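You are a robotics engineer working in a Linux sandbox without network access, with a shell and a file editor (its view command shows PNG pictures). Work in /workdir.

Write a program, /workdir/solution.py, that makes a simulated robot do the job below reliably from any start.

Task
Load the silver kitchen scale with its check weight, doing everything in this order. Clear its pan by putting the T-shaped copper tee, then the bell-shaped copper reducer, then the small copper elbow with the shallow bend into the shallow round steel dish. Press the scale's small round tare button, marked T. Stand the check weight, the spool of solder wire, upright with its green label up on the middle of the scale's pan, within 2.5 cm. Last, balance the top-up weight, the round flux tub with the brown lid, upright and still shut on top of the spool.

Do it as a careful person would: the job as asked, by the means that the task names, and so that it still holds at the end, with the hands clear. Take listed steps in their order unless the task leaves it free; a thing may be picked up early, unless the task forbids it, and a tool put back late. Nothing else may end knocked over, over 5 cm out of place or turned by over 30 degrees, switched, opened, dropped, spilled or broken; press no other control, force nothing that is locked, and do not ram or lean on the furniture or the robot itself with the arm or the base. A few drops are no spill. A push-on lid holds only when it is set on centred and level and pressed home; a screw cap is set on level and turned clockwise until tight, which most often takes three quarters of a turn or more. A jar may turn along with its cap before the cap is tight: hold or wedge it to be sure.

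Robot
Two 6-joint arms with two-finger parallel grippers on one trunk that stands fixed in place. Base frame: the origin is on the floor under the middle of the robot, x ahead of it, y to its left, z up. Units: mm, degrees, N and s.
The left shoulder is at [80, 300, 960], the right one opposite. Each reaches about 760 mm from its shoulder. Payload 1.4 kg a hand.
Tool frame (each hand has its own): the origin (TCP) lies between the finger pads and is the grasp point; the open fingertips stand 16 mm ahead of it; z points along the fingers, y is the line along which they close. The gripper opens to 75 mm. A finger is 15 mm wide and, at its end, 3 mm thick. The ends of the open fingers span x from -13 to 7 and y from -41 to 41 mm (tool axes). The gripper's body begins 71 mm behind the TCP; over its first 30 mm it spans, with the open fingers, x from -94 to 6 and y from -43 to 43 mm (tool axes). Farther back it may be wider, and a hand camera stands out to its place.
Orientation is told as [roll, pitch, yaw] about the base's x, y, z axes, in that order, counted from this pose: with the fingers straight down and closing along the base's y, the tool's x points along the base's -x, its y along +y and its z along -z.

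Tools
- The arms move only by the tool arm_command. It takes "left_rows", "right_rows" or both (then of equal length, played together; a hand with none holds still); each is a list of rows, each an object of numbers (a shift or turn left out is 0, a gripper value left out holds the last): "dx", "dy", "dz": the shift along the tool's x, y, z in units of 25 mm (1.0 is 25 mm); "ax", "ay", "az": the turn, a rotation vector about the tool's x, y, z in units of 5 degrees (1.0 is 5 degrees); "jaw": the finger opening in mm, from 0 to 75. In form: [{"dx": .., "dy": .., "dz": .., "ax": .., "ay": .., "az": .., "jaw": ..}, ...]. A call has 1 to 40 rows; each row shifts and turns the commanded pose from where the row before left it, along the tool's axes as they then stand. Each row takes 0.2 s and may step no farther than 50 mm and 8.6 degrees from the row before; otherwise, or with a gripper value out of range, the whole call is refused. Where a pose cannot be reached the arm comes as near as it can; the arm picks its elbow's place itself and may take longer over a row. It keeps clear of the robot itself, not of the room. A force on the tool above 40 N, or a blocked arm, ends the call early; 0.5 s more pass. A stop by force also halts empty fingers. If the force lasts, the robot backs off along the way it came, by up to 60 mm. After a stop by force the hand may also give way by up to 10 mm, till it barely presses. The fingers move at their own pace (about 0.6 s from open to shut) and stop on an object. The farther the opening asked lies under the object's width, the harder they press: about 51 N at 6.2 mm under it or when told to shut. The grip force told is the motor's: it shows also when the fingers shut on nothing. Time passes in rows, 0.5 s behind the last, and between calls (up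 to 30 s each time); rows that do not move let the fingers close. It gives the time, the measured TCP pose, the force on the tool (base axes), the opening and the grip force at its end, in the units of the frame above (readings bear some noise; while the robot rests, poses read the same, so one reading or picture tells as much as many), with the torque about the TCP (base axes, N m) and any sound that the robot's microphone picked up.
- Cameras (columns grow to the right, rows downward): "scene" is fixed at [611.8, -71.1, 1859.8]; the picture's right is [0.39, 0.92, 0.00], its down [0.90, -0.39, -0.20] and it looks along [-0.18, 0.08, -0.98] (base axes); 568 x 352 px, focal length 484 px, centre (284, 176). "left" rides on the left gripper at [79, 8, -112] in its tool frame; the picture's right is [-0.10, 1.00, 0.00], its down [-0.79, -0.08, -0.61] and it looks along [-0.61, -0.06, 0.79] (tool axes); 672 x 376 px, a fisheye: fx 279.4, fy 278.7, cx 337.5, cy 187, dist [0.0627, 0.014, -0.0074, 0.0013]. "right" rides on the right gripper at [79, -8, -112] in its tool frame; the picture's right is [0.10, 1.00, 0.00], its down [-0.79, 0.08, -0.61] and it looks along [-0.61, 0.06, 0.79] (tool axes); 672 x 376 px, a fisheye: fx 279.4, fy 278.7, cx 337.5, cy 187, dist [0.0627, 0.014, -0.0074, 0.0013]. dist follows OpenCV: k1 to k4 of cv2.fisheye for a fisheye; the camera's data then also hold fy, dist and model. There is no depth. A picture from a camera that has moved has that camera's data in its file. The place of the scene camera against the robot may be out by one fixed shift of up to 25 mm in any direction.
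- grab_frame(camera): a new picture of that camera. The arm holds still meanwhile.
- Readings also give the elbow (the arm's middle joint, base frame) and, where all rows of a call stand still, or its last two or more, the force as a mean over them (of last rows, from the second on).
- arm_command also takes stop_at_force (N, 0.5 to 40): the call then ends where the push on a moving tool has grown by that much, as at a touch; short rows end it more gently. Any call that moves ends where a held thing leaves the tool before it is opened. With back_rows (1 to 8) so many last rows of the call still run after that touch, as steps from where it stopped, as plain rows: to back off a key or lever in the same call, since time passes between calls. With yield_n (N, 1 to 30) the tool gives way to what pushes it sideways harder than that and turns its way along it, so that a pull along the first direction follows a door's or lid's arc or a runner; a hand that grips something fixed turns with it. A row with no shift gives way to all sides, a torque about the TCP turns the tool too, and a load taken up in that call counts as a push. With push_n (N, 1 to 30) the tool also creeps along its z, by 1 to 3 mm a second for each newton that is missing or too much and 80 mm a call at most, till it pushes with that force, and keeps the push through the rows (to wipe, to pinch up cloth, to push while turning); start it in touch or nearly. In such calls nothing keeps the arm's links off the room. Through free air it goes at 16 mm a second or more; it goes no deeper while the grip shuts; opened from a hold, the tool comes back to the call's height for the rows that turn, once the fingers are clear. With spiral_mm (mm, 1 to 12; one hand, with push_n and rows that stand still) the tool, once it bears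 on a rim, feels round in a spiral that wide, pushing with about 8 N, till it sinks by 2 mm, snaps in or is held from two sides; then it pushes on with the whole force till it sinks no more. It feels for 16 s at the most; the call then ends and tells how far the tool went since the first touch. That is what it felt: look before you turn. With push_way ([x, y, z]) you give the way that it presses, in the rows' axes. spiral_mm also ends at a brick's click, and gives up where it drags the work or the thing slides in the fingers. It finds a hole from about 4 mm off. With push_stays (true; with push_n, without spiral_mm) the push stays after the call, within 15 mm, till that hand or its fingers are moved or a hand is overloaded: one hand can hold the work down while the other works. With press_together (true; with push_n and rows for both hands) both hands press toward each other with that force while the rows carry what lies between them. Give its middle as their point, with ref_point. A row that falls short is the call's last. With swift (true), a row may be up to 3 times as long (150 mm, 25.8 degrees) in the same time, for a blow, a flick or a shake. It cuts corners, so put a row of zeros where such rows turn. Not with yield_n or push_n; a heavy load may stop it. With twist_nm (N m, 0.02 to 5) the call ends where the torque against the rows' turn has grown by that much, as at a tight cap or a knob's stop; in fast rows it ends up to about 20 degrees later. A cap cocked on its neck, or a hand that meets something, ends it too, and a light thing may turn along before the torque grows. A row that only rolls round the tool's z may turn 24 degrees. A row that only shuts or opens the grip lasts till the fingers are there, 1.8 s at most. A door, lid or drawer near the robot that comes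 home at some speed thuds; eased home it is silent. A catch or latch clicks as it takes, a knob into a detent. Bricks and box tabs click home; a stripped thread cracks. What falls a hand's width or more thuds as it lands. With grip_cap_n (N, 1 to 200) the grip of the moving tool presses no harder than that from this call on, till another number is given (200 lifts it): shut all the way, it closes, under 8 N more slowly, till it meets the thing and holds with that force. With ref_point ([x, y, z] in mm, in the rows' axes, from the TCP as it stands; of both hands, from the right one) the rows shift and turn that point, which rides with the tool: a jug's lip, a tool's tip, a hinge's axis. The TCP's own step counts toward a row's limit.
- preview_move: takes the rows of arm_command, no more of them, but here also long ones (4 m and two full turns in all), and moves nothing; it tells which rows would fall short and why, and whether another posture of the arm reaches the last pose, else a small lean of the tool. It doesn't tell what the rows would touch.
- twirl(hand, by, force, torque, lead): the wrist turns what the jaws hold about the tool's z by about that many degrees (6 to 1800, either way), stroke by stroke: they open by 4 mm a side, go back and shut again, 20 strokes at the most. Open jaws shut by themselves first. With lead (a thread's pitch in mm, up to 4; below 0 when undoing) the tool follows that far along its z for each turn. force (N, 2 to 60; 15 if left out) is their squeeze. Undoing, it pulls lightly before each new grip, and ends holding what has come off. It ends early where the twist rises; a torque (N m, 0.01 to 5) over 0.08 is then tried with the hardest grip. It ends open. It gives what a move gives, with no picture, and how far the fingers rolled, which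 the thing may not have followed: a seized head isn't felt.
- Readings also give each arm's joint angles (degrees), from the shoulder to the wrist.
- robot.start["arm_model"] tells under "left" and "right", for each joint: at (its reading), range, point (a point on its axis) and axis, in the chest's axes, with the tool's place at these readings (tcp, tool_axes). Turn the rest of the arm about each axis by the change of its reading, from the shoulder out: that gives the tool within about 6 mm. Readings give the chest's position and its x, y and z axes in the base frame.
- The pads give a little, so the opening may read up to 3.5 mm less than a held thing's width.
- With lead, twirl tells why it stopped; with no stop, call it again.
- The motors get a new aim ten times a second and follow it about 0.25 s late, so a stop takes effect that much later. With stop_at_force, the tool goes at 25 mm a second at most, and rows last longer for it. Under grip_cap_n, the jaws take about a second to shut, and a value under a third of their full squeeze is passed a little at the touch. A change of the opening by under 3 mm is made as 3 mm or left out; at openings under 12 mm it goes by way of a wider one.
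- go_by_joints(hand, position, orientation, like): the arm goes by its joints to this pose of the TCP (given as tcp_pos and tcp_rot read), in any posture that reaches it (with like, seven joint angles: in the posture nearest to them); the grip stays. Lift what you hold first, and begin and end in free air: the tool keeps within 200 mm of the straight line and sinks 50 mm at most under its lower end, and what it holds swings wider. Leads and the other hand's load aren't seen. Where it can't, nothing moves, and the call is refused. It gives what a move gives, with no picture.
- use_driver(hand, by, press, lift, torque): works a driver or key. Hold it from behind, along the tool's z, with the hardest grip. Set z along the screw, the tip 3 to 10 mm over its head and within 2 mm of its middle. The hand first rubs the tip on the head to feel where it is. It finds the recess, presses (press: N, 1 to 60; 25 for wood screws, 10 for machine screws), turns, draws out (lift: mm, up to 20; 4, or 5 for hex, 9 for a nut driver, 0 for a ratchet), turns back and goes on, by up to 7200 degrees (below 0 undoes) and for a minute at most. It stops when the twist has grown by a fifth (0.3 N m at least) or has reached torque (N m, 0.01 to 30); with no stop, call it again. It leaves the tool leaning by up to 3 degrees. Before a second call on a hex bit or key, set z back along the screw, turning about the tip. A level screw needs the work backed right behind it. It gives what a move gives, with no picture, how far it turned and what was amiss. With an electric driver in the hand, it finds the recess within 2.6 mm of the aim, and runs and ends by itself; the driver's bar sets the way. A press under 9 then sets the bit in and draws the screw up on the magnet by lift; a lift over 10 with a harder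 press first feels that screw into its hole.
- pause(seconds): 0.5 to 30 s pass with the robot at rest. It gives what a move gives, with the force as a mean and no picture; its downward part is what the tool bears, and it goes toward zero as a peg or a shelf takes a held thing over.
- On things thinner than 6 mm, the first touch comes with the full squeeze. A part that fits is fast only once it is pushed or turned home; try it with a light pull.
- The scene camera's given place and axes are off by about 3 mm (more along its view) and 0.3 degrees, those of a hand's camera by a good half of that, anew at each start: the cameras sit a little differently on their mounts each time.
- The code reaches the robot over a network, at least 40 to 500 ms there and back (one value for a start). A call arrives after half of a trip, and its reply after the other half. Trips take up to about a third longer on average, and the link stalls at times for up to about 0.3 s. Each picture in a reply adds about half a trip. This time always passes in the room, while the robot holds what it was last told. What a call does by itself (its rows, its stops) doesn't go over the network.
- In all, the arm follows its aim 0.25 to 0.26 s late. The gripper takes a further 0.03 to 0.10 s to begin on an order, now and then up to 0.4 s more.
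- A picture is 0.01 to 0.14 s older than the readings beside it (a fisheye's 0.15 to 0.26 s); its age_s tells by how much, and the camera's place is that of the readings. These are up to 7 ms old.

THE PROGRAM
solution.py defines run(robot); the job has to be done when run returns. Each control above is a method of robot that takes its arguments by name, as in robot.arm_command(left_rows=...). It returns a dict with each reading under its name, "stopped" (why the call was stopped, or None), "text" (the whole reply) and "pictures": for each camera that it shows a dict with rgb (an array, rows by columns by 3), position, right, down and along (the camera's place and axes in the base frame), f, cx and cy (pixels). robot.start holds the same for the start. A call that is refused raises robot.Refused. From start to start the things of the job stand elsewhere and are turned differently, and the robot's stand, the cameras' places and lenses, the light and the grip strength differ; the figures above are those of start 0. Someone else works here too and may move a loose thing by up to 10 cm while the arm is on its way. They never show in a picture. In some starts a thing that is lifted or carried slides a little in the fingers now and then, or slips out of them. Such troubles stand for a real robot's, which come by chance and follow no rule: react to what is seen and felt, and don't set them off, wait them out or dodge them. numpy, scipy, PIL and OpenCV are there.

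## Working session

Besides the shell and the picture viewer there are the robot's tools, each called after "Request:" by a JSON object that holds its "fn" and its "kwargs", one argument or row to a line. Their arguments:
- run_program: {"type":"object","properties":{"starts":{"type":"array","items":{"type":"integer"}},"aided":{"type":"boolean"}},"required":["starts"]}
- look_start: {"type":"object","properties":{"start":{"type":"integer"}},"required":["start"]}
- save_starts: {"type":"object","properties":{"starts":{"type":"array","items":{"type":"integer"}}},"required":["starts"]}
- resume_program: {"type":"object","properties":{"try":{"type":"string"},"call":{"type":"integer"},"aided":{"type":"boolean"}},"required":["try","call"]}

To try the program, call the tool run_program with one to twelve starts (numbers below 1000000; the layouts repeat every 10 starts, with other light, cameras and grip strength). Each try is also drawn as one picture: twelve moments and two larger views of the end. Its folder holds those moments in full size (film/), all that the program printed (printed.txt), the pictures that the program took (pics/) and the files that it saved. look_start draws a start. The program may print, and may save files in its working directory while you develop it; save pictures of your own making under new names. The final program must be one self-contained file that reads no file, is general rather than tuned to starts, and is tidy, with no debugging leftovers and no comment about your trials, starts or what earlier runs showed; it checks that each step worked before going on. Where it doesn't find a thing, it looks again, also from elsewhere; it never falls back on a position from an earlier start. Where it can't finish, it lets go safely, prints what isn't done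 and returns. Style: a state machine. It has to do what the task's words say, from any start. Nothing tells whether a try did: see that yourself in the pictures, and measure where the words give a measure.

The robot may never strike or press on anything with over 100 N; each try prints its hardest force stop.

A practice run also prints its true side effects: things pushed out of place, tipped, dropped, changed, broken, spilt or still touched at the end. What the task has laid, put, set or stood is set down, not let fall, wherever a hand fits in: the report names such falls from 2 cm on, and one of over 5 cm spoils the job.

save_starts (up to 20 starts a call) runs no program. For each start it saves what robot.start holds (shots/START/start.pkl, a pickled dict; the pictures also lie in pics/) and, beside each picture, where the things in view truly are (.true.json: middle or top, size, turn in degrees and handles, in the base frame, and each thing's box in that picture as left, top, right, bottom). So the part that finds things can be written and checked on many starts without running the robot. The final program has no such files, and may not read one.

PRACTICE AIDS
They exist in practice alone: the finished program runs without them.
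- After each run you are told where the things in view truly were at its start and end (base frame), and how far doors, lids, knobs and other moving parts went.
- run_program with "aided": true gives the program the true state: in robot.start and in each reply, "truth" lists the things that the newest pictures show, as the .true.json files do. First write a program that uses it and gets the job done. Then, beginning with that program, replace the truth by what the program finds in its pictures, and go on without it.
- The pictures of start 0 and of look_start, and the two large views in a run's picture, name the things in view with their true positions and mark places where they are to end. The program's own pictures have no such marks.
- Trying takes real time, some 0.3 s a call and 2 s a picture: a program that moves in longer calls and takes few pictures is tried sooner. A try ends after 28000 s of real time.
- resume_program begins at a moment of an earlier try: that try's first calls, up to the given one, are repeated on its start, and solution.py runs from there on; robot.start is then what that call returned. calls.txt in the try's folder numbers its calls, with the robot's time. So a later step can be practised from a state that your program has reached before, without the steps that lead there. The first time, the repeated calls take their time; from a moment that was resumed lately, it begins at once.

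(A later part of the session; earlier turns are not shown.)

Request:
{"fn": "run_program", "kwargs": {
  "starts": [0,5,6],
  "aided": true
}}

```text
start 0: the program ran to its end; ended at 461 s after 192 calls; force stops 0; side effects: scale was pushed out of place; dish was pushed out of place; picture: runs/008_start0/film.png
truly, at the start (base frame, mm): copper tee middle [608.0, 67.0, 919.0], turned 90.0 degrees; steel parts dish middle [646.0, 214.0, 911.0], turned 170.0 degrees; copper reducer coupling middle [619.0, -33.0, 942.0], turned -18.0 degrees; shallow copper elbow middle [545.0, 75.0, 917.0], turned 90.0 degrees; kitchen scale tare button middle [474.0, -35.0, 909.0], slid to -0.0 (shut 0.0, open 2.0); solder wire spool middle [556.0, -214.0, 911.0], turned 90.0 degrees; kitchen scale pan top [578.0, 20.0, 908.0], turned -90.0 degrees; flux tub middle [460.0, 210.0, 908.0], turned 90.0 degrees; flux tub lid middle [460.0, 210.0, 924.0], turned 90.0 degrees; eighth bend of the thin copper strip middle [420.0, 541.0, 890.0], turned to -0.0 degrees (shut 0.0, open 70.0); seventh bend of the thin copper strip middle [457.0, 542.0, 890.0], turned to -0.0 degrees (shut 0.0, open 70.0); sixth bend of the thin copper strip middle [493.0, 542.0, 890.0], turned to -0.0 degrees (shut 0.0, open 70.0); fifth bend of the thin copper strip middle [529.0, 543.0, 890.0], turned to -0.0 degrees (shut 0.0, open 70.0); thin copper strip middle [565.0, 543.0, 890.0], turned 90.0 degrees; kitchen scale middle [560.0, 20.0, 899.0], turned -90.0 degrees; fourth bend of the thin copper strip middle [601.0, 544.0, 890.0], turned to -0.0 degrees (shut 0.0, open 70.0)
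truly, at the end (base frame, mm): steel parts dish middle [712.0, 466.0, 915.0], turned 155.0 degrees; copper reducer coupling middle [713.0, 444.0, 944.0], turned -27.0 degrees; shallow copper elbow middle [684.0, 483.0, 917.0], turned 34.0 degrees; kitchen scale tare button middle [474.0, 408.0, 909.0], slid to -0.0 (shut 0.0, open 2.0); solder wire spool middle [588.0, -80.0, 911.0], turned 84.0 degrees; kitchen scale pan top [591.0, 392.0, 908.0], turned -126.0 degrees; flux tub middle [408.0, 368.0, 908.0], turned 150.0 degrees; flux tub lid middle [408.0, 368.0, 924.0], turned 150.0 degrees; eighth bend of the thin copper strip middle [421.0, 537.0, 890.0], turned to 0.0 degrees (shut 0.0, open 70.0); seventh bend of the thin copper strip middle [457.0, 540.0, 890.0], turned to -0.0 degrees (shut 0.0, open 70.0); sixth bend of the thin copper strip middle [493.0, 543.0, 890.0], turned to 0.0 degrees (shut 0.0, open 70.0); fifth bend of the thin copper strip middle [529.0, 545.0, 890.0], turned to 0.0 degrees (shut 0.0, open 70.0); kitchen scale middle [576.0, 402.0, 899.0], turned -126.0 degrees; thin copper strip middle [565.0, 548.0, 890.0], turned 94.0 degrees; fourth bend of the thin copper strip middle [601.0, 551.0, 890.0], turned to -0.0 degrees (shut 0.0, open 70.0); third bend of the thin copper strip middle [637.0, 554.0, 890.0], turned to -0.0 degrees (shut 0.0, open 70.0)
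truly, parts that move: kitchen scale tare button slides from 0 (shut) to 2 (open) mm: -0 at the start, -0 to 2 on the way, -0 at the end; eighth bend of the thin copper strip turns from 0 (shut) to 70 (open) degrees: -0 at the start, -0 to -0 on the way, 0 at the end; seventh bend of the thin copper strip turns from 0 (shut) to 70 (open) degrees: -0 at the start, -0 to -0 on the way, -0 at the end; sixth bend of the thin copper strip turns from 0 (shut) to 70 (open) degrees: -0 at the start, -0 to -0 on the way, 0 at the end; fifth bend of the thin copper strip turns from 0 (shut) to 70 (open) degrees: -0 at the start, -0 to -0 on the way, 0 at the end; fourth bend of the thin copper strip turns from 0 (shut) to 70 (open) degrees: -0 at the start, -0 to -0 on the way, -0 at the end; third bend of the thin copper strip turns from 0 (shut) to 70 (open) degrees: -0 at the start, -0 to -0 on the way, -0 at the end; second bend of the thin copper strip turns from 0 (shut) to 70 (open) degrees: -0 at the start, -0 to -0 on the way, -0 at the end
The spool is not where it was; searching.
The scale is not where it was; searching.
Trouble in carry (spool): no way to set the spool down with this grip
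The scale is not where it was; searching.
The scale is not where it was; searching.
Trouble in carry (spool): no way to set the spool down with this grip
The scale is not where it was; searching.
The scale is not where it was; searching.
Trouble in carry (spool): lost sight of the scale
The scale is not where it was; searching.
Trouble in carry (spool): no way to set the spool down with this grip
The elbow is not where it was; searching.
The elbow is not where it was; searching.
Trouble in approach (elbow): lost sight of the elbow
Trouble in approach (elbow): no way to bring the elbow to its place
Trouble in take (elbow): the fingers shut to 0 mm instead of 21
Trouble in approach (elbow): no way to bring the elbow to its place
Trouble in approach (elbow): no way to bring the elbow to its place
Not done: put the elbow into the dish; stand the spool on the middle of the pan; balance the tub on the spool

start 5: the program ran to its end; ended at 429 s after 159 calls; force stops 0; side effects: scale was pushed out of place; dish was pushed out of place; cone blank was pushed out of place; picture: runs/008_start5/film.png
truly, at the start (base frame, mm): copper tee middle [558.0, 67.0, 919.0], turned 90.0 degrees; steel parts dish middle [634.0, 220.0, 911.0], turned -103.0 degrees; copper reducer coupling middle [545.0, -4.0, 942.0], turned -142.0 degrees; shallow copper elbow middle [495.0, 75.0, 917.0], turned 90.0 degrees; kitchen scale tare button middle [424.0, -35.0, 909.0], slid to -0.0 (shut 0.0, open 2.0); solder wire spool middle [445.0, -201.0, 911.0], turned 90.0 degrees; kitchen scale pan top [528.0, 20.0, 908.0], turned -90.0 degrees; flux tub middle [410.0, 210.0, 908.0], turned 90.0 degrees; flux tub lid middle [410.0, 210.0, 924.0], turned 90.0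 degrees; eighth bend of the thin copper strip middle [370.0, 541.0, 890.0], turned to -0.0 degrees (shut 0.0, open 70.0); seventh bend of the thin copper strip middle [407.0, 542.0, 890.0], turned to -0.0 degrees (shut 0.0, open 70.0); sixth bend of the thin copper strip middle [443.0, 542.0, 890.0], turned to -0.0 degrees (shut 0.0, open 70.0); fifth bend of the thin copper strip middle [479.0, 543.0, 890.0], turned to -0.0 degrees (shut 0.0, open 70.0); thin copper strip middle [515.0, 543.0, 890.0], turned 90.0 degrees; fourth bend of the thin copper strip middle [551.0, 544.0, 890.0], turned to -0.0 degrees (shut 0.0, open 70.0); kitchen scale middle [510.0, 20.0, 899.0], turned -90.0 degrees
truly, at the end (base frame, mm): copper tee middle [786.0, 370.0, 916.0], turned 56.0 degrees; steel parts dish middle [758.0, 366.0, 911.0], turned -138.0 degrees; copper reducer coupling middle [738.0, 343.0, 938.0], turned -178.0 degrees; shallow copper elbow middle [741.0, 383.0, 913.0], turned 25.0 degrees; kitchen scale tare button middle [501.0, 402.0, 909.0], slid to -0.0 (shut 0.0, open 2.0); solder wire spool middle [526.0, -146.0, 911.0], turned 97.0 degrees; kitchen scale pan top [600.0, 338.0, 908.0], turned -151.0 degrees; flux tub lid middle [385.0, 249.0, 924.0], turned 133.0 degrees; kitchen scale middle [591.0, 354.0, 899.0], turned -151.0 degrees
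truly, parts that move: kitchen scale tare button slides from 0 (shut) to 2 (open) mm: -0 at the start, -0 to 2 on the way, -0 at the end; eighth bend of the thin copper strip turns from 0 (shut) to 70 (open) degrees: -0 at the start, -0 to -0 on the way, 0 at the end; seventh bend of the thin copper strip turns from 0 (shut) to 70 (open) degrees: -0 at the start, -0 to -0 on the way, -0 at the end; sixth bend of the thin copper strip turns from 0 (shut) to 70 (open) degrees: -0 at the start, -0 to -0 on the way, -0 at the end; fifth bend of the thin copper strip turns from 0 (shut) to 70 (open) degrees: -0 at the start, -0 to -0 on the way, -0 at the end; fourth bend of the thin copper strip turns from 0 (shut) to 70 (open) degrees: -0 at the start, -0 to -0 on the way, -0 at the end; third bend of the thin copper strip turns from 0 (shut) to 70 (open) degrees: -0 at the start, -0 to -0 on the way, -0 at the end; second bend of the thin copper strip turns from 0 (shut) to 70 (open) degrees: -0 at the start, -0 to -0 on the way, 0 at the end
The reducer is not where it was; searching.
The scale is not where it was; searching.
The scale is not where it was; searching.
Trouble in carry (spool): lost sight of the scale
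The scale is not where it was; searching.
The scale is not where it was; searching.
Trouble in carry (spool): lost sight of the scale
The scale is not where it was; searching.
The scale is not where it was; searching.
The scale is not where it was; searching.
Trouble in carry (spool): lost sight of the scale
Not seen: scale, dish, spool, tub, reducer, tee, elbow
Not seen: scale, dish, spool, tub, reducer, tee, elbow
Not seen: scale, dish, spool, tub, reducer, tee, elbow
Not seen: scale, dish, spool, tub, reducer, tee, elbow
Not seen: scale, dish, spool, tub, reducer, tee, elbow
Not seen: scale, dish, spool, tub, reducer, tee, elbow
Not seen: scale, dish, spool, tub, reducer, tee, elbow
Not done: put the tee into the dish; put the reducer into the dish; put the elbow into the dish; stand the spool on the middle of the pan; balance the tub on the spool

start 6: the program ran to its end; ended at 501 s after 189 calls; force stops 0; side effects: dish was pushed out of place; scale was pushed out of place; picture: runs/008_start6/film.png
truly, at the start (base frame, mm): copper tee middle [608.0, 17.0, 919.0], turned 90.0 degrees; steel parts dish middle [664.0, 170.0, 911.0], turned -123.0 degrees; copper reducer coupling middle [509.0, -55.0, 942.0], turned 103.0 degrees; shallow copper elbow middle [545.0, 25.0, 917.0], turned 90.0 degrees; kitchen scale tare button middle [474.0, -85.0, 909.0], slid to -0.0 (shut 0.0, open 2.0); solder wire spool middle [461.0, -267.0, 911.0], turned 90.0 degrees; kitchen scale pan top [578.0, -30.0, 908.0], turned -90.0 degrees; flux tub middle [460.0, 160.0, 908.0], turned 90.0 degrees; flux tub lid middle [460.0, 160.0, 924.0], turned 90.0 degrees; eighth bend of the thin copper strip middle [420.0, 491.0, 890.0], turned to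 -0.0 degrees (shut 0.0, open 70.0); seventh bend of the thin copper strip middle [457.0, 492.0, 890.0], turned to -0.0 degrees (shut 0.0, open 70.0); sixth bend of the thin copper strip middle [493.0, 492.0, 890.0], turned to -0.0 degrees (shut 0.0, open 70.0); fifth bend of the thin copper strip middle [529.0, 493.0, 890.0], turned to -0.0 degrees (shut 0.0, open 70.0); thin copper strip middle [565.0, 493.0, 890.0], turned 90.0 degrees; fourth bend of the thin copper strip middle [601.0, 494.0, 890.0], turned to -0.0 degrees (shut 0.0, open 70.0); kitchen scale middle [560.0, -30.0, 899.0], turned -90.0 degrees
truly, at the end (base frame, mm): steel parts dish middle [769.0, 366.0, 912.0], turned -139.0 degrees; copper reducer coupling middle [770.0, 341.0, 939.0], turned 121.0 degrees; shallow copper elbow middle [747.0, 381.0, 914.0], turned 45.0 degrees; kitchen scale tare button middle [530.0, 284.0, 909.0], slid to -0.0 (shut 0.0, open 2.0); solder wire spool middle [575.0, -169.0, 911.0], turned -160.0 degrees; kitchen scale pan top [646.0, 268.0, 908.0], turned -126.0 degrees; eighth bend of the thin copper strip middle [422.0, 488.0, 890.0], turned to -0.0 degrees (shut 0.0, open 70.0); seventh bend of the thin copper strip middle [458.0, 491.0, 890.0], turned to -0.0 degrees (shut 0.0, open 70.0); sixth bend of the thin copper strip middle [494.0, 494.0, 890.0], turned to -0.0 degrees (shut 0.0, open 70.0); flux tub lid middle [429.0, 204.0, 924.0], turned 124.0 degrees; fifth bend of the thin copper strip middle [530.0, 496.0, 890.0], turned to -0.0 degrees (shut 0.0, open 70.0); thin copper strip middle [566.0, 499.0, 890.0], turned 94.0 degrees; fourth bend of the thin copper strip middle [602.0, 502.0, 890.0], turned to -0.0 degrees (shut 0.0, open 70.0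); third bend of the thin copper strip middle [638.0, 505.0, 890.0], turned to -0.0 degrees (shut 0.0, open 70.0); first bend of the large copper sheet middle [628.0, 551.0, 890.0], turned to -0.0 degrees (shut 0.0, open 45.0); kitchen scale middle [632.0, 278.0, 899.0], turned -126.0 degrees
truly, parts that move: kitchen scale tare button slides from 0 (shut) to 2 (open) mm: -0 at the start, -0 to 2 on the way, -0 at the end; eighth bend of the thin copper strip turns from 0 (shut) to 70 (open) degrees: -0 at the start, -0 to -0 on the way, -0 at the end; seventh bend of the thin copper strip turns from 0 (shut) to 70 (open) degrees: -0 at the start, -0 to -0 on the way, -0 at the end; sixth bend of the thin copper strip turns from 0 (shut) to 70 (open) degrees: -0 at the start, -0 to -0 on the way, -0 at the end; fifth bend of the thin copper strip turns from 0 (shut) to 70 (open) degrees: -0 at the start, -0 to -0 on the way, -0 at the end; fourth bend of the thin copper strip turns from 0 (shut) to 70 (open) degrees: -0 at the start, -0 to -0 on the way, -0 at the end; third bend of the thin copper strip turns from 0 (shut) to 70 (open) degrees: -0 at the start, -0 to -0 on the way, -0 at the end; second bend of the thin copper strip turns from 0 (shut) to 70 (open) degrees: -0 at the start, -0 to -0 on the way, -0 at the end
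The scale is not where it was; searching.
The scale is not where it was; searching.
Trouble in carry (spool): lost sight of the scale
Trouble in carry (spool): stopped in row 15 (right hand): the held thing left the tool
The scale is not where it was; searching.
The scale is not where it was; searching.
The scale is not where it was; searching.
Trouble in carry (spool): lost sight of the scale
Trouble in take (spool): the hand does not come to its place
The scale is not where it was; searching.
The scale is not where it was; searching.
Trouble in carry (spool): lost sight of the scale
Trouble in approach (tee): no way to bring the tee to its place
Trouble in approach (tee): no way to bring the tee to its place
Trouble in approach (tee): no way to bring the tee to its place
Trouble in approach (tee): no way to bring the tee to its place
Trouble in approach (tee): no way to bring the tee to its place
Not done: put the tee into the dish; stand the spool on the middle of the pan; balance the tub on the spool
```

```bash
cd /workdir; ls; wc -l src/*.py
```

```text
__pycache__
build.sh
cam0.py
ex1.py
ex2.py
lib0.py
pics
runs
shots
solution.py
src
src_old
start0
tmp
  148 src/a_geom.py
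  155 src/b_things.py
  120 src/c_fit.py
   70 src/d_hand.py
  170 src/e_scene.py
  223 src/f_arm.py
  204 src/g_plan.py
  305 src/h_job.py
 1395 total
```

```bash
cd /workdir; cat src/a_geom.py src/b_things.py src/c_fit.py
```

```text
from collections import Counter, namedtuple

import cv2
import numpy as np
from scipy.linalg import block_diag
from scipy.spatial.transform import Rotation

AHEAD, LEFT, UP = np.eye(3)
TOOL_DOWN = np.diag([-1.0, 1.0, -1.0])


class Trouble(Exception):
    """A step did not go as planned."""


def vec(*values):
    return np.array(values, float)


def unit(v):
    return v / np.maximum(np.linalg.norm(v, axis=-1, keepdims=True), 1e-9)


def turn(rotvec):
    """Rotation matrices for one or many rotation vectors."""
    rotvec = np.asarray(rotvec, float)
    angle = np.linalg.norm(rotvec, axis=-1)[..., None, None] / np.pi
    cross = np.cross(np.eye(3), rotvec[..., None, :])
    return np.eye(3) + np.sinc(angle) * cross + 0.5 * np.sinc(angle / 2) ** 2 * cross @ cross


def about(axis, radians):
    return turn(np.multiply.outer(radians, axis))


def turn_vector(R):
    return Rotation.from_matrix(R).as_rotvec()


def yawed(degrees):
    return about(UP, np.radians(degrees))


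def heading(v):
    return np.degrees(np.arctan2(v[..., 1], v[..., 0]))


def apart(a, b):
    """The distance between two points as seen from above."""
    return np.linalg.norm((a - b)[..., :2], axis=-1)


def wrap(degrees, period=360.0):
    return (degrees + period / 2) % period - period / 2


def rotate(R, v):
    return np.einsum("...ij,...j->...i", R, v)


def grid(*choices):
    """Every combination of the choices, as one flat array for each."""
    return [values.ravel() for values in np.meshgrid(*choices, indexing="ij")]


class Pose:
    """A place and axes, or an array of them."""

    def __init__(self, p, R=np.eye(3)):
        self.p, self.R = np.array(p, float), np.array(R, float)

    def __getitem__(self, index):
        return Pose(self.p[index], self.R[index])

    def __matmul__(self, inner):
        return Pose(self.p + rotate(self.R, inner.p), self.R @ inner.R)

    def inverse(self):
        back = np.swapaxes(self.R, -1, -2)
        return Pose(-rotate(back, self.p), back)

    def point(self, own):
        return self.p + self.R @ own

    def world(self, points):
        return points @ np.swapaxes(self.R, -1, -2) + self.p[..., None, :]

    def own(self, points):
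        return (points - self.p) @ self.R

    def shifted(self, offset):
        return self.moved(np.concatenate([offset, np.zeros_like(offset)], -1))

    def moved(self, twist):
        return Pose(self.p + twist[..., :3], turn(twist[..., 3:]) @ self.R)

    def twist_to(self, other):
        return np.concatenate([other.p - self.p, turn_vector(other.R @ np.swapaxes(self.R, -1, -2))], -1)


class Camera:
    """A picture and the pose it was taken from."""

    def __init__(self, picture):
        self.rgb = np.ascontiguousarray(picture["rgb"][..., :3])
        self.p = np.array(picture["position"], float)
        u, _, v = np.linalg.svd(np.array([picture[k] for k in ("right", "down", "along")], float).T)
        self.R = u @ v
        self.f = vec(picture["f"], picture.get("fy", picture["f"]))
        self.centre = vec(picture["cx"], picture["cy"])
        self.dist = np.array(picture["dist"], float) if picture.get("model") == "fisheye" else None
        r, g, b = cv2.split(cv2.GaussianBlur(self.rgb.astype(np.float32), (0, 0), 0.7))
        total = r + g + b + 40
        self.cues = cv2.merge([(2 * r - g - b) / total, (g - r) / total, np.log(total)])
        self.blind = np.zeros(self.rgb.shape[:2], np.uint8)

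    def bend(self, angle):
        return 1 + np.polyval(np.r_[self.dist[::-1], 0.0], angle * angle)

    def lens(self, q):
        if self.dist is None:
            return q[..., :2] / np.maximum(q[..., 2:], 1.0) * self.f + self.centre
        r = np.maximum(np.hypot(q[..., 0], q[..., 1]), 1e-9)
        angle = np.arctan2(r, q[..., 2])
        return q[..., :2] * (angle * self.bend(np.minimum(angle, 1.5)) / r)[..., None] * self.f + self.centre

    def project(self, points):
        return self.lens((np.asarray(points, float) - self.p) @ self.R)

    def ray(self, uv):
        x = (np.asarray(uv, float) - self.centre) / self.f
        if self.dist is None:
            return unit(np.concatenate([x, np.ones_like(x[..., :1])], -1)) @ self.R.T
        bent = np.maximum(np.linalg.norm(x, axis=-1, keepdims=True), 1e-9)
        angle = bent
        for _ in range(8):
            angle = bent / self.bend(angle)
        return np.concatenate([x * np.sin(angle) / bent, np.cos(angle)], -1) @ self.R.T

    def on_level(self, uv, z):
        d = self.ray(uv)
        return self.p + d * (z - self.p[2]) / np.minimum(d[..., 2:], -1e-3)

    def colours(self, uv, image=None):
        flat = np.asarray(uv, np.float32).reshape(len(uv), -1, 2)
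        image = self.cues if image is None else image
        out = cv2.remap(image, flat, None, cv2.INTER_LINEAR, borderMode=cv2.BORDER_REPLICATE)
        return out.reshape(uv.shape[:-1] + image.shape[2:])


# Kinds of edge: weights of the cues (warmth, greenness, brightness), inside minus outside.
WARM, LABEL, SCREEN, DARK, BRIGHT, ANY = range(6)
EDGE_CUES = np.array([[22.0, 0, 0], [0, 50.0, -1.5], [0, 90.0, 0], [0, 0, -5.0], [0, 0, 4.0], [0, 0, 9.0]])

SCALE_TOP = 18.0
PAN_MIDDLE = vec(18, 0, SCALE_TOP)
BUTTON = vec(-86, -55, SCALE_TOP + 3)
DISH_RIM, DISH_FLOOR, DISH_DEPTH, DISH_BASE = 74.5, 63.0, 42.0, 13.0
SPOOL_RADIUS, COIL_RADIUS, SPOOL_HEIGHT = 29.0, 25.4, 42.0
LID_RADIUS, LID_UNDERSIDE, TUB_HEIGHT = 38.0, 29.0, 39.0


class Cone:
    """A cut cone round the line from a to b."""

    def __init__(self, a, b, radius_a, radius_b=None):
        self.a, self.b = vec(*a), vec(*b)
        self.ra, self.rb = radius_a, radius_a if radius_b is None else radius_b
        self.length = np.linalg.norm(self.b - self.a)
        self.axis = (self.b - self.a) / self.length
        self.u = unit(np.cross(self.axis, np.eye(3)[np.argmin(np.abs(self.axis))]))
        self.v = np.cross(self.axis, self.u)
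        angles = np.linspace(0, 2 * np.pi, int(16 + max(self.ra, self.rb)), endpoint=False)
        self.spokes = np.cos(angles)[:, None] * self.u + np.sin(angles)[:, None] * self.v
        self.corners = np.vstack([self.a + self.ra * self.spokes, self.b + self.rb * self.spokes])
        ends = self.corners.reshape(2, -1, 3)[:, ::3]
        self.skin = np.vstack([self.a, *np.linspace(*ends, int(self.length // 11) + 2)])

    def contour(self, eye):
        """Points and tangents of the outline seen from eye."""
        slope = (self.rb - self.ra) / self.length
        sight = eye - self.a
        level = self.ra + slope * (sight @ self.axis)
        facing = self.spokes @ sight > level
        points, tangents = [], []
        for end, radius, side in ((self.a, self.ra, -1), (self.b, self.rb, 1)):
            spokes = self.spokes[facing != (side * (eye - end) @ self.axis > 0)]
            points.append(end + radius * spokes)
            tangents.append(np.cross(self.axis, spokes))
        off_axis = np.hypot(sight @ self.u, sight @ self.v)
        if off_axis > abs(level) and self.length > 4:
            share = ((np.arange(self.length // 3) + 0.5) / (self.length // 3))[:, None]
            for side in (-1, 1):
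                angle = np.arctan2(sight @ self.v, sight @ self.u) + side * np.arccos(level / off_axis)
                spoke = np.cos(angle) * self.u + np.sin(angle) * self.v
                start, stop = self.a + self.ra * spoke, self.b + self.rb * spoke
                points.append(start + share * (stop - start))
                tangents.append(np.tile(unit(stop - start), (len(share), 1)))
        return np.vstack(points), np.vstack(tangents)

    def distance(self, points):
        along = (points - self.a) @ self.axis
        radial = np.linalg.norm(points - self.a - along[..., None] * self.axis, axis=-1)
        out = radial - (self.ra + (self.rb - self.ra) * np.clip(along / self.length, 0, 1))
        return box_distance(np.stack([out, np.abs(along - self.length / 2) - self.length / 2], -1))


class Plate:
    """A level rectangle with round corners, reaching from its face down by depth."""

    def __init__(self, middle, half_x, half_y, corner, depth=0.0):
        self.middle, self.half, self.depth = vec(*middle), vec(half_x, half_y), depth
        ring = [vec(sx * (half_x - corner) + corner * np.cos(a), sy * (half_y - corner) + corner * np.sin(a), 0)
                for k, (sx, sy) in enumerate(((1, 1), (-1, 1), (-1, -1), (1, -1)))
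                for a in np.radians(90 * k + np.linspace(0, 90, 7))]
        ring = np.array(ring + ring[:1])
        way = np.r_[0, np.cumsum(np.linalg.norm(np.diff(ring, axis=0), axis=1))]
        stops = np.linspace(0, way[-1], int(30 + way[-1] / 10), endpoint=False)
        trace = lambda s: np.stack([np.interp(s, way, ring[:, k], period=way[-1]) for k in range(3)], -1)
        self.points, self.tangents = self.middle + trace(stops), unit(trace(stops + 0.5) - trace(stops - 0.5))
        self.corners = np.vstack([self.middle + ring, self.points])

    def contour(self, eye):
        return self.points, self.tangents

    def distance(self, points):
        offset = points - self.middle + UP * self.depth / 2
        return box_distance(np.abs(offset) - np.r_[self.half, self.depth / 2])


class DishWall:
    """The sloping wall of the dish."""

    foot, brim = vec(DISH_FLOOR, DISH_BASE), vec(DISH_RIM - 1.5, DISH_DEPTH - 1.5)

    def distance(self, points):
        offset = np.stack([np.hypot(points[..., 0], points[..., 1]), points[..., 2]], -1) - self.foot
        slope = self.brim - self.foot
        share = np.clip(offset @ slope / (slope @ slope), -0.4, 1)
        return np.linalg.norm(offset - share[..., None] * slope, axis=-1) - 2


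def box_distance(excess):
    return np.linalg.norm(np.maximum(excess, 0), axis=-1) + np.minimum(excess.max(axis=-1), 0)


def upright(bottom, top, radius, top_radius=None, at=(0, 0)):
    return Cone((*at, bottom), (*at, top), radius, top_radius)


WIRE_END = Cone((-10, 26.5, 37.5), (-95, 26.5, 37.5), 1.5)

# The parts of each thing in its own frame, hindmost first: kind of edge and shapes.
SHAPES = {
    "scale": [(ANY, [Plate((0, 0, SCALE_TOP - 2), 110, 85.5, 20, SCALE_TOP - 2)]),
              (SCREEN, [Plate((-86, 0, SCALE_TOP), 12, 30, 0.5)]),
              (DARK, [upright(SCALE_TOP, BUTTON[2] - 0.7, 8.7, at=BUTTON[:2])])],
    "dish": [(ANY, [upright(DISH_DEPTH - 3, DISH_DEPTH - 1, DISH_RIM)]),
             (BRIGHT, [upright(DISH_BASE - 0.1, DISH_BASE, DISH_FLOOR)])],
    "spool": [(ANY, [upright(0, 2.5, SPOOL_RADIUS)]), (ANY, [upright(2.5, SPOOL_HEIGHT - 2.5, COIL_RADIUS)]),
              (None, [WIRE_END]), (ANY, [upright(SPOOL_HEIGHT - 2.5, SPOOL_HEIGHT, SPOOL_RADIUS)]),
              (LABEL, [upright(SPOOL_HEIGHT, SPOOL_HEIGHT + 0.1, 25.5)])],
    "tub": [(None, [upright(0, LID_UNDERSIDE, 34)]),
            (WARM, [upright(LID_UNDERSIDE + 0.5, TUB_HEIGHT - 1.3, LID_RADIUS - 0.5)])],
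    "tee": [(WARM, [Cone((-9, 0, -0.4), (29, 0, 1.3), 12), Cone((-18, 0, -0.8), (-9, 0, -0.4), 8.3, 12),
                    Cone((-29, 0, -1.3), (-18, 0, -0.8), 8.3), Cone((-2, 0, 0), (-2, 26, -1.6), 9)])],
    "elbow": [(WARM, [Cone((-19.4, 0, 0), (0.5, 0, 0), 8.4), Cone((-0.4, -0.4, 0), (13.3, 13.3, 0), 8.4)])],
    "reducer": [(WARM, [upright(0, 31, 21.7), upright(31, 52, 21.7, 8.4), upright(52, 67.5, 8.4)])],
}


FITTINGS = ("tee", "reducer", "elbow")

# The ways in which a thing can lie at rest: its axes, the height of its origin, and the step of its possible yaws.
FACE_DOWN, ON_SIDE = about(AHEAD, np.pi), about(LEFT, np.pi / 2)
RESTS = {"scale": [(np.eye(3), 0, 6)], "dish": [(np.eye(3), 0, 360)], "spool": [(np.eye(3), 0, 360)],
         "tub": [(np.eye(3), 0, 360)], "reducer": [(np.eye(3), 0, 360), (ON_SIDE, 21.7, 15)],
         "tee": [(np.eye(3), 12, 15), (FACE_DOWN, 12, 15)], "elbow": [(np.eye(3), 8.8, 15)]}


class Thing(Pose):
    """A thing of the job, with its pose in the frame of the scene camera."""

    def __init__(self, name, p, R=np.eye(3)):
        super().__init__(p, R)
        self.name, self.parts = name, SHAPES[name]
        self.shapes = [shape for _, shapes in self.parts for shape in shapes]

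    def at(self, pose):
        return Thing(self.name, pose.p, pose.R)

    def corners(self):
        return self.world(np.vstack([shape.corners for shape in self.shapes]))

    def skin(self):
        return self.world(np.vstack([shape.skin for shape in self.shapes]))

    def middle(self):
        return self.point(np.vstack([shape.corners for kind, shapes in self.parts if kind is not None
                                     for shape in shapes]).mean(axis=0))

    def foot(self):
        return self.corners()[:, 2].min()


HIDDEN = 255


def paint(camera, mask, points, value):
    uv = np.clip(camera.project(points), -2000, 2000)
    cv2.fillConvexPoly(mask, cv2.convexHull(np.int32(np.round(uv * 8))), int(value), cv2.LINE_8, 3)


def part_map(camera, things):
    """Which part shows in each pixel; nearer parts get higher numbers."""
    layers = []
    for index, thing in enumerate(things):
        depth = np.linalg.norm(thing.p - camera.p) + {"scale": 500, "dish": DISH_RIM}.get(thing.name, 0)
        for k, (kind, shapes) in enumerate(thing.parts):
            layers.append((depth - k / 100, index, kind, shapes))
        if thing.name == "dish":
            layers.append((depth - 2 * DISH_RIM, index, None, None))
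    layers.sort(key=lambda layer: -layer[0])
    mask = np.zeros_like(camera.blind)
    for number, (_, index, _, shapes) in enumerate(layers, 1):
        thing = things[index]
        for hull in [shape.corners for shape in shapes] if shapes else near_wall(thing.own(camera.p)):
            paint(camera, mask, thing.world(hull), number)
    mask[camera.blind > 0] = HIDDEN
    return mask, layers


def near_wall(eye):
    """The pieces of the dish's wall that turn their outside to the eye."""
    spokes = np.array([yawed(a)[:, 0] for a in range(0, 361, 15)])
    foot, brim = spokes * DISH_FLOOR + UP * DISH_BASE, spokes * (DISH_RIM - 4) + UP * (DISH_DEPTH - 4)
    lean = (DISH_RIM - DISH_FLOOR) / DISH_DEPTH
    return [np.vstack([foot[k:k + 2], brim[k:k + 2]]) for k in range(len(spokes) - 1)
            if spokes[k] @ eye > DISH_FLOOR + lean * eye[2]]


class Outline:
    """Sample points on those edges of the things which a camera should see."""

    def __init__(self, camera, things):
        mask, layers = part_map(camera, things)
        rows = []
        for number, (_, index, kind, shapes) in enumerate(layers, 1):
            thing = things[index]
            for shape in shapes if kind is not None else []:
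                points, tangents = shape.contour(thing.own(camera.p))
                rows.append(np.hstack([thing.world(points), tangents @ thing.R.T,
                                       np.tile(np.r_[thing.point(shape.corners.mean(0)), index, kind, number],
                                               (len(points), 1))]))
        rows = np.vstack(rows)
        uv = camera.project(rows[:, :3])
        along = unit(camera.project(rows[:, :3] + 0.2 * rows[:, 3:6]) - uv)
        normal = along[:, ::-1] * vec(1, -1)
        inward = camera.project(rows[:, :3] + 0.02 * (rows[:, 6:9] - rows[:, :3])) - uv
        normal *= -np.sign(np.sum(normal * inward, axis=1, keepdims=True))
        size = vec(*mask.shape[::-1])
        at = lambda step: mask[tuple(np.clip(np.round(uv + step * normal), 0, size - 1).astype(int).T[::-1])]
        keep = (at(-1.2) == rows[:, 11]) & (at(1.8) < rows[:, 11]) & np.all((uv > 3) & (uv < size - 4), axis=1)
        self.expected = np.bincount(rows[:, 9].astype(int), minlength=len(things))
        self.points, self.uv, self.normal = rows[keep, :3], uv[keep], normal[keep]
        self.owner, self.kind = rows[keep, 9].astype(int), rows[keep, 10].astype(int)

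    def evidence(self, camera, reach):
        """How much like its edge the picture looks at steps across each sample, 0 to 1."""
        steps = np.arange(-np.ceil(reach) - 1, np.ceil(reach) + 1.1, 0.5)
        cues = camera.colours(self.uv[:, None] + steps[:, None] * self.normal[:, None])
        rise = np.einsum("nsc,nc->ns", cues[:, :-4] - cues[:, 4:], EDGE_CUES[self.kind])
        rise = np.where((self.kind == ANY)[:, None], np.abs(rise), np.maximum(rise, 0)).astype(np.float32)
        peak = cv2.dilate(rise, np.ones((1, 7), np.uint8))
        return steps[2:-2], (rise * rise / (peak * peak + 1)) ** 2

    def agreement(self, camera, count):
        """For each thing, the mean evidence on its outline and the share of that outline in sight."""
        seen = np.bincount(self.owner, minlength=count)
        if not len(self.owner):
            return np.zeros(count), np.zeros(count)
        best = self.evidence(camera, 1)[1].max(axis=1)
        return np.bincount(self.owner, best, count) / np.maximum(seen, 1), seen / np.maximum(self.expected, 1)


def fit(camera, things, slack, camera_prior=None, widths=(3, 2, 1.4, 1, 1)):
    """Move the things, and the camera if it has a prior, till their outlines lie on the picture's edges.

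    slack is, for each thing, how far it may be off sideways and in height (mm), in tilt and in yaw (degrees);
    camera_prior is the mean pose and covariance of the camera. Gives the camera's covariance.
    """
    count = 6 + 6 * len(things)
    spread = np.maximum(np.reshape(slack, (-1, 4))[:, [0, 0, 1, 2, 2, 3]], 1e-3) * np.repeat([1, np.pi / 180], 3)
    stiffness = block_diag(np.linalg.inv(camera_prior[1]) if camera_prior else 1e12 * np.eye(6),
                           np.diag(spread.ravel() ** -2.0))
    state, information = np.zeros(count), stiffness
    for width in widths:
        outline = Outline(camera, things)
        if not len(outline.owner):
            break
        if camera_prior:
            state[:6] = camera_prior[0].twist_to(camera)
        pull = np.stack([np.sum((camera.project(outline.points + 0.1 * e) - outline.uv) * outline.normal, axis=1)
                         for e in np.eye(3)], axis=1) * 10
        jacobian = np.zeros((len(pull), count))
        jacobian[:, :6] = -np.hstack([pull, np.cross(outline.points - camera.p, pull)])
        for index, thing in enumerate(things):
            own = outline.owner == index
            jacobian[own, 6 + 6 * index:12 + 6 * index] = np.hstack(
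                [pull[own], np.cross(outline.points[own] - thing.p, pull[own])])
        steps, evidence = outline.evidence(camera, 3.5 * width)
        trust = np.where(outline.kind == ANY, 0.05, 0.25) / (0.5 + width * width / 2)
        change = np.zeros(count)
        for _ in range(5):
            near = evidence * np.exp(-0.5 * ((steps - (jacobian @ change)[:, None]) / width) ** 2)
            mass = near.sum(axis=1) + 1e-9
            weight = trust * mass / (mass + 0.8)
            information = stiffness + jacobian.T @ (jacobian * weight[:, None])
            change = np.linalg.solve(information, jacobian.T @ (weight * (near @ steps) / mass) - stiffness @ state)
        state += change
        for body, step in zip([camera] + things, change.reshape(-1, 6)):
            body.p, body.R = body.p + step[:3], turn(step[3:]) @ body.R
    return np.linalg.inv(information)[:6, :6]
```

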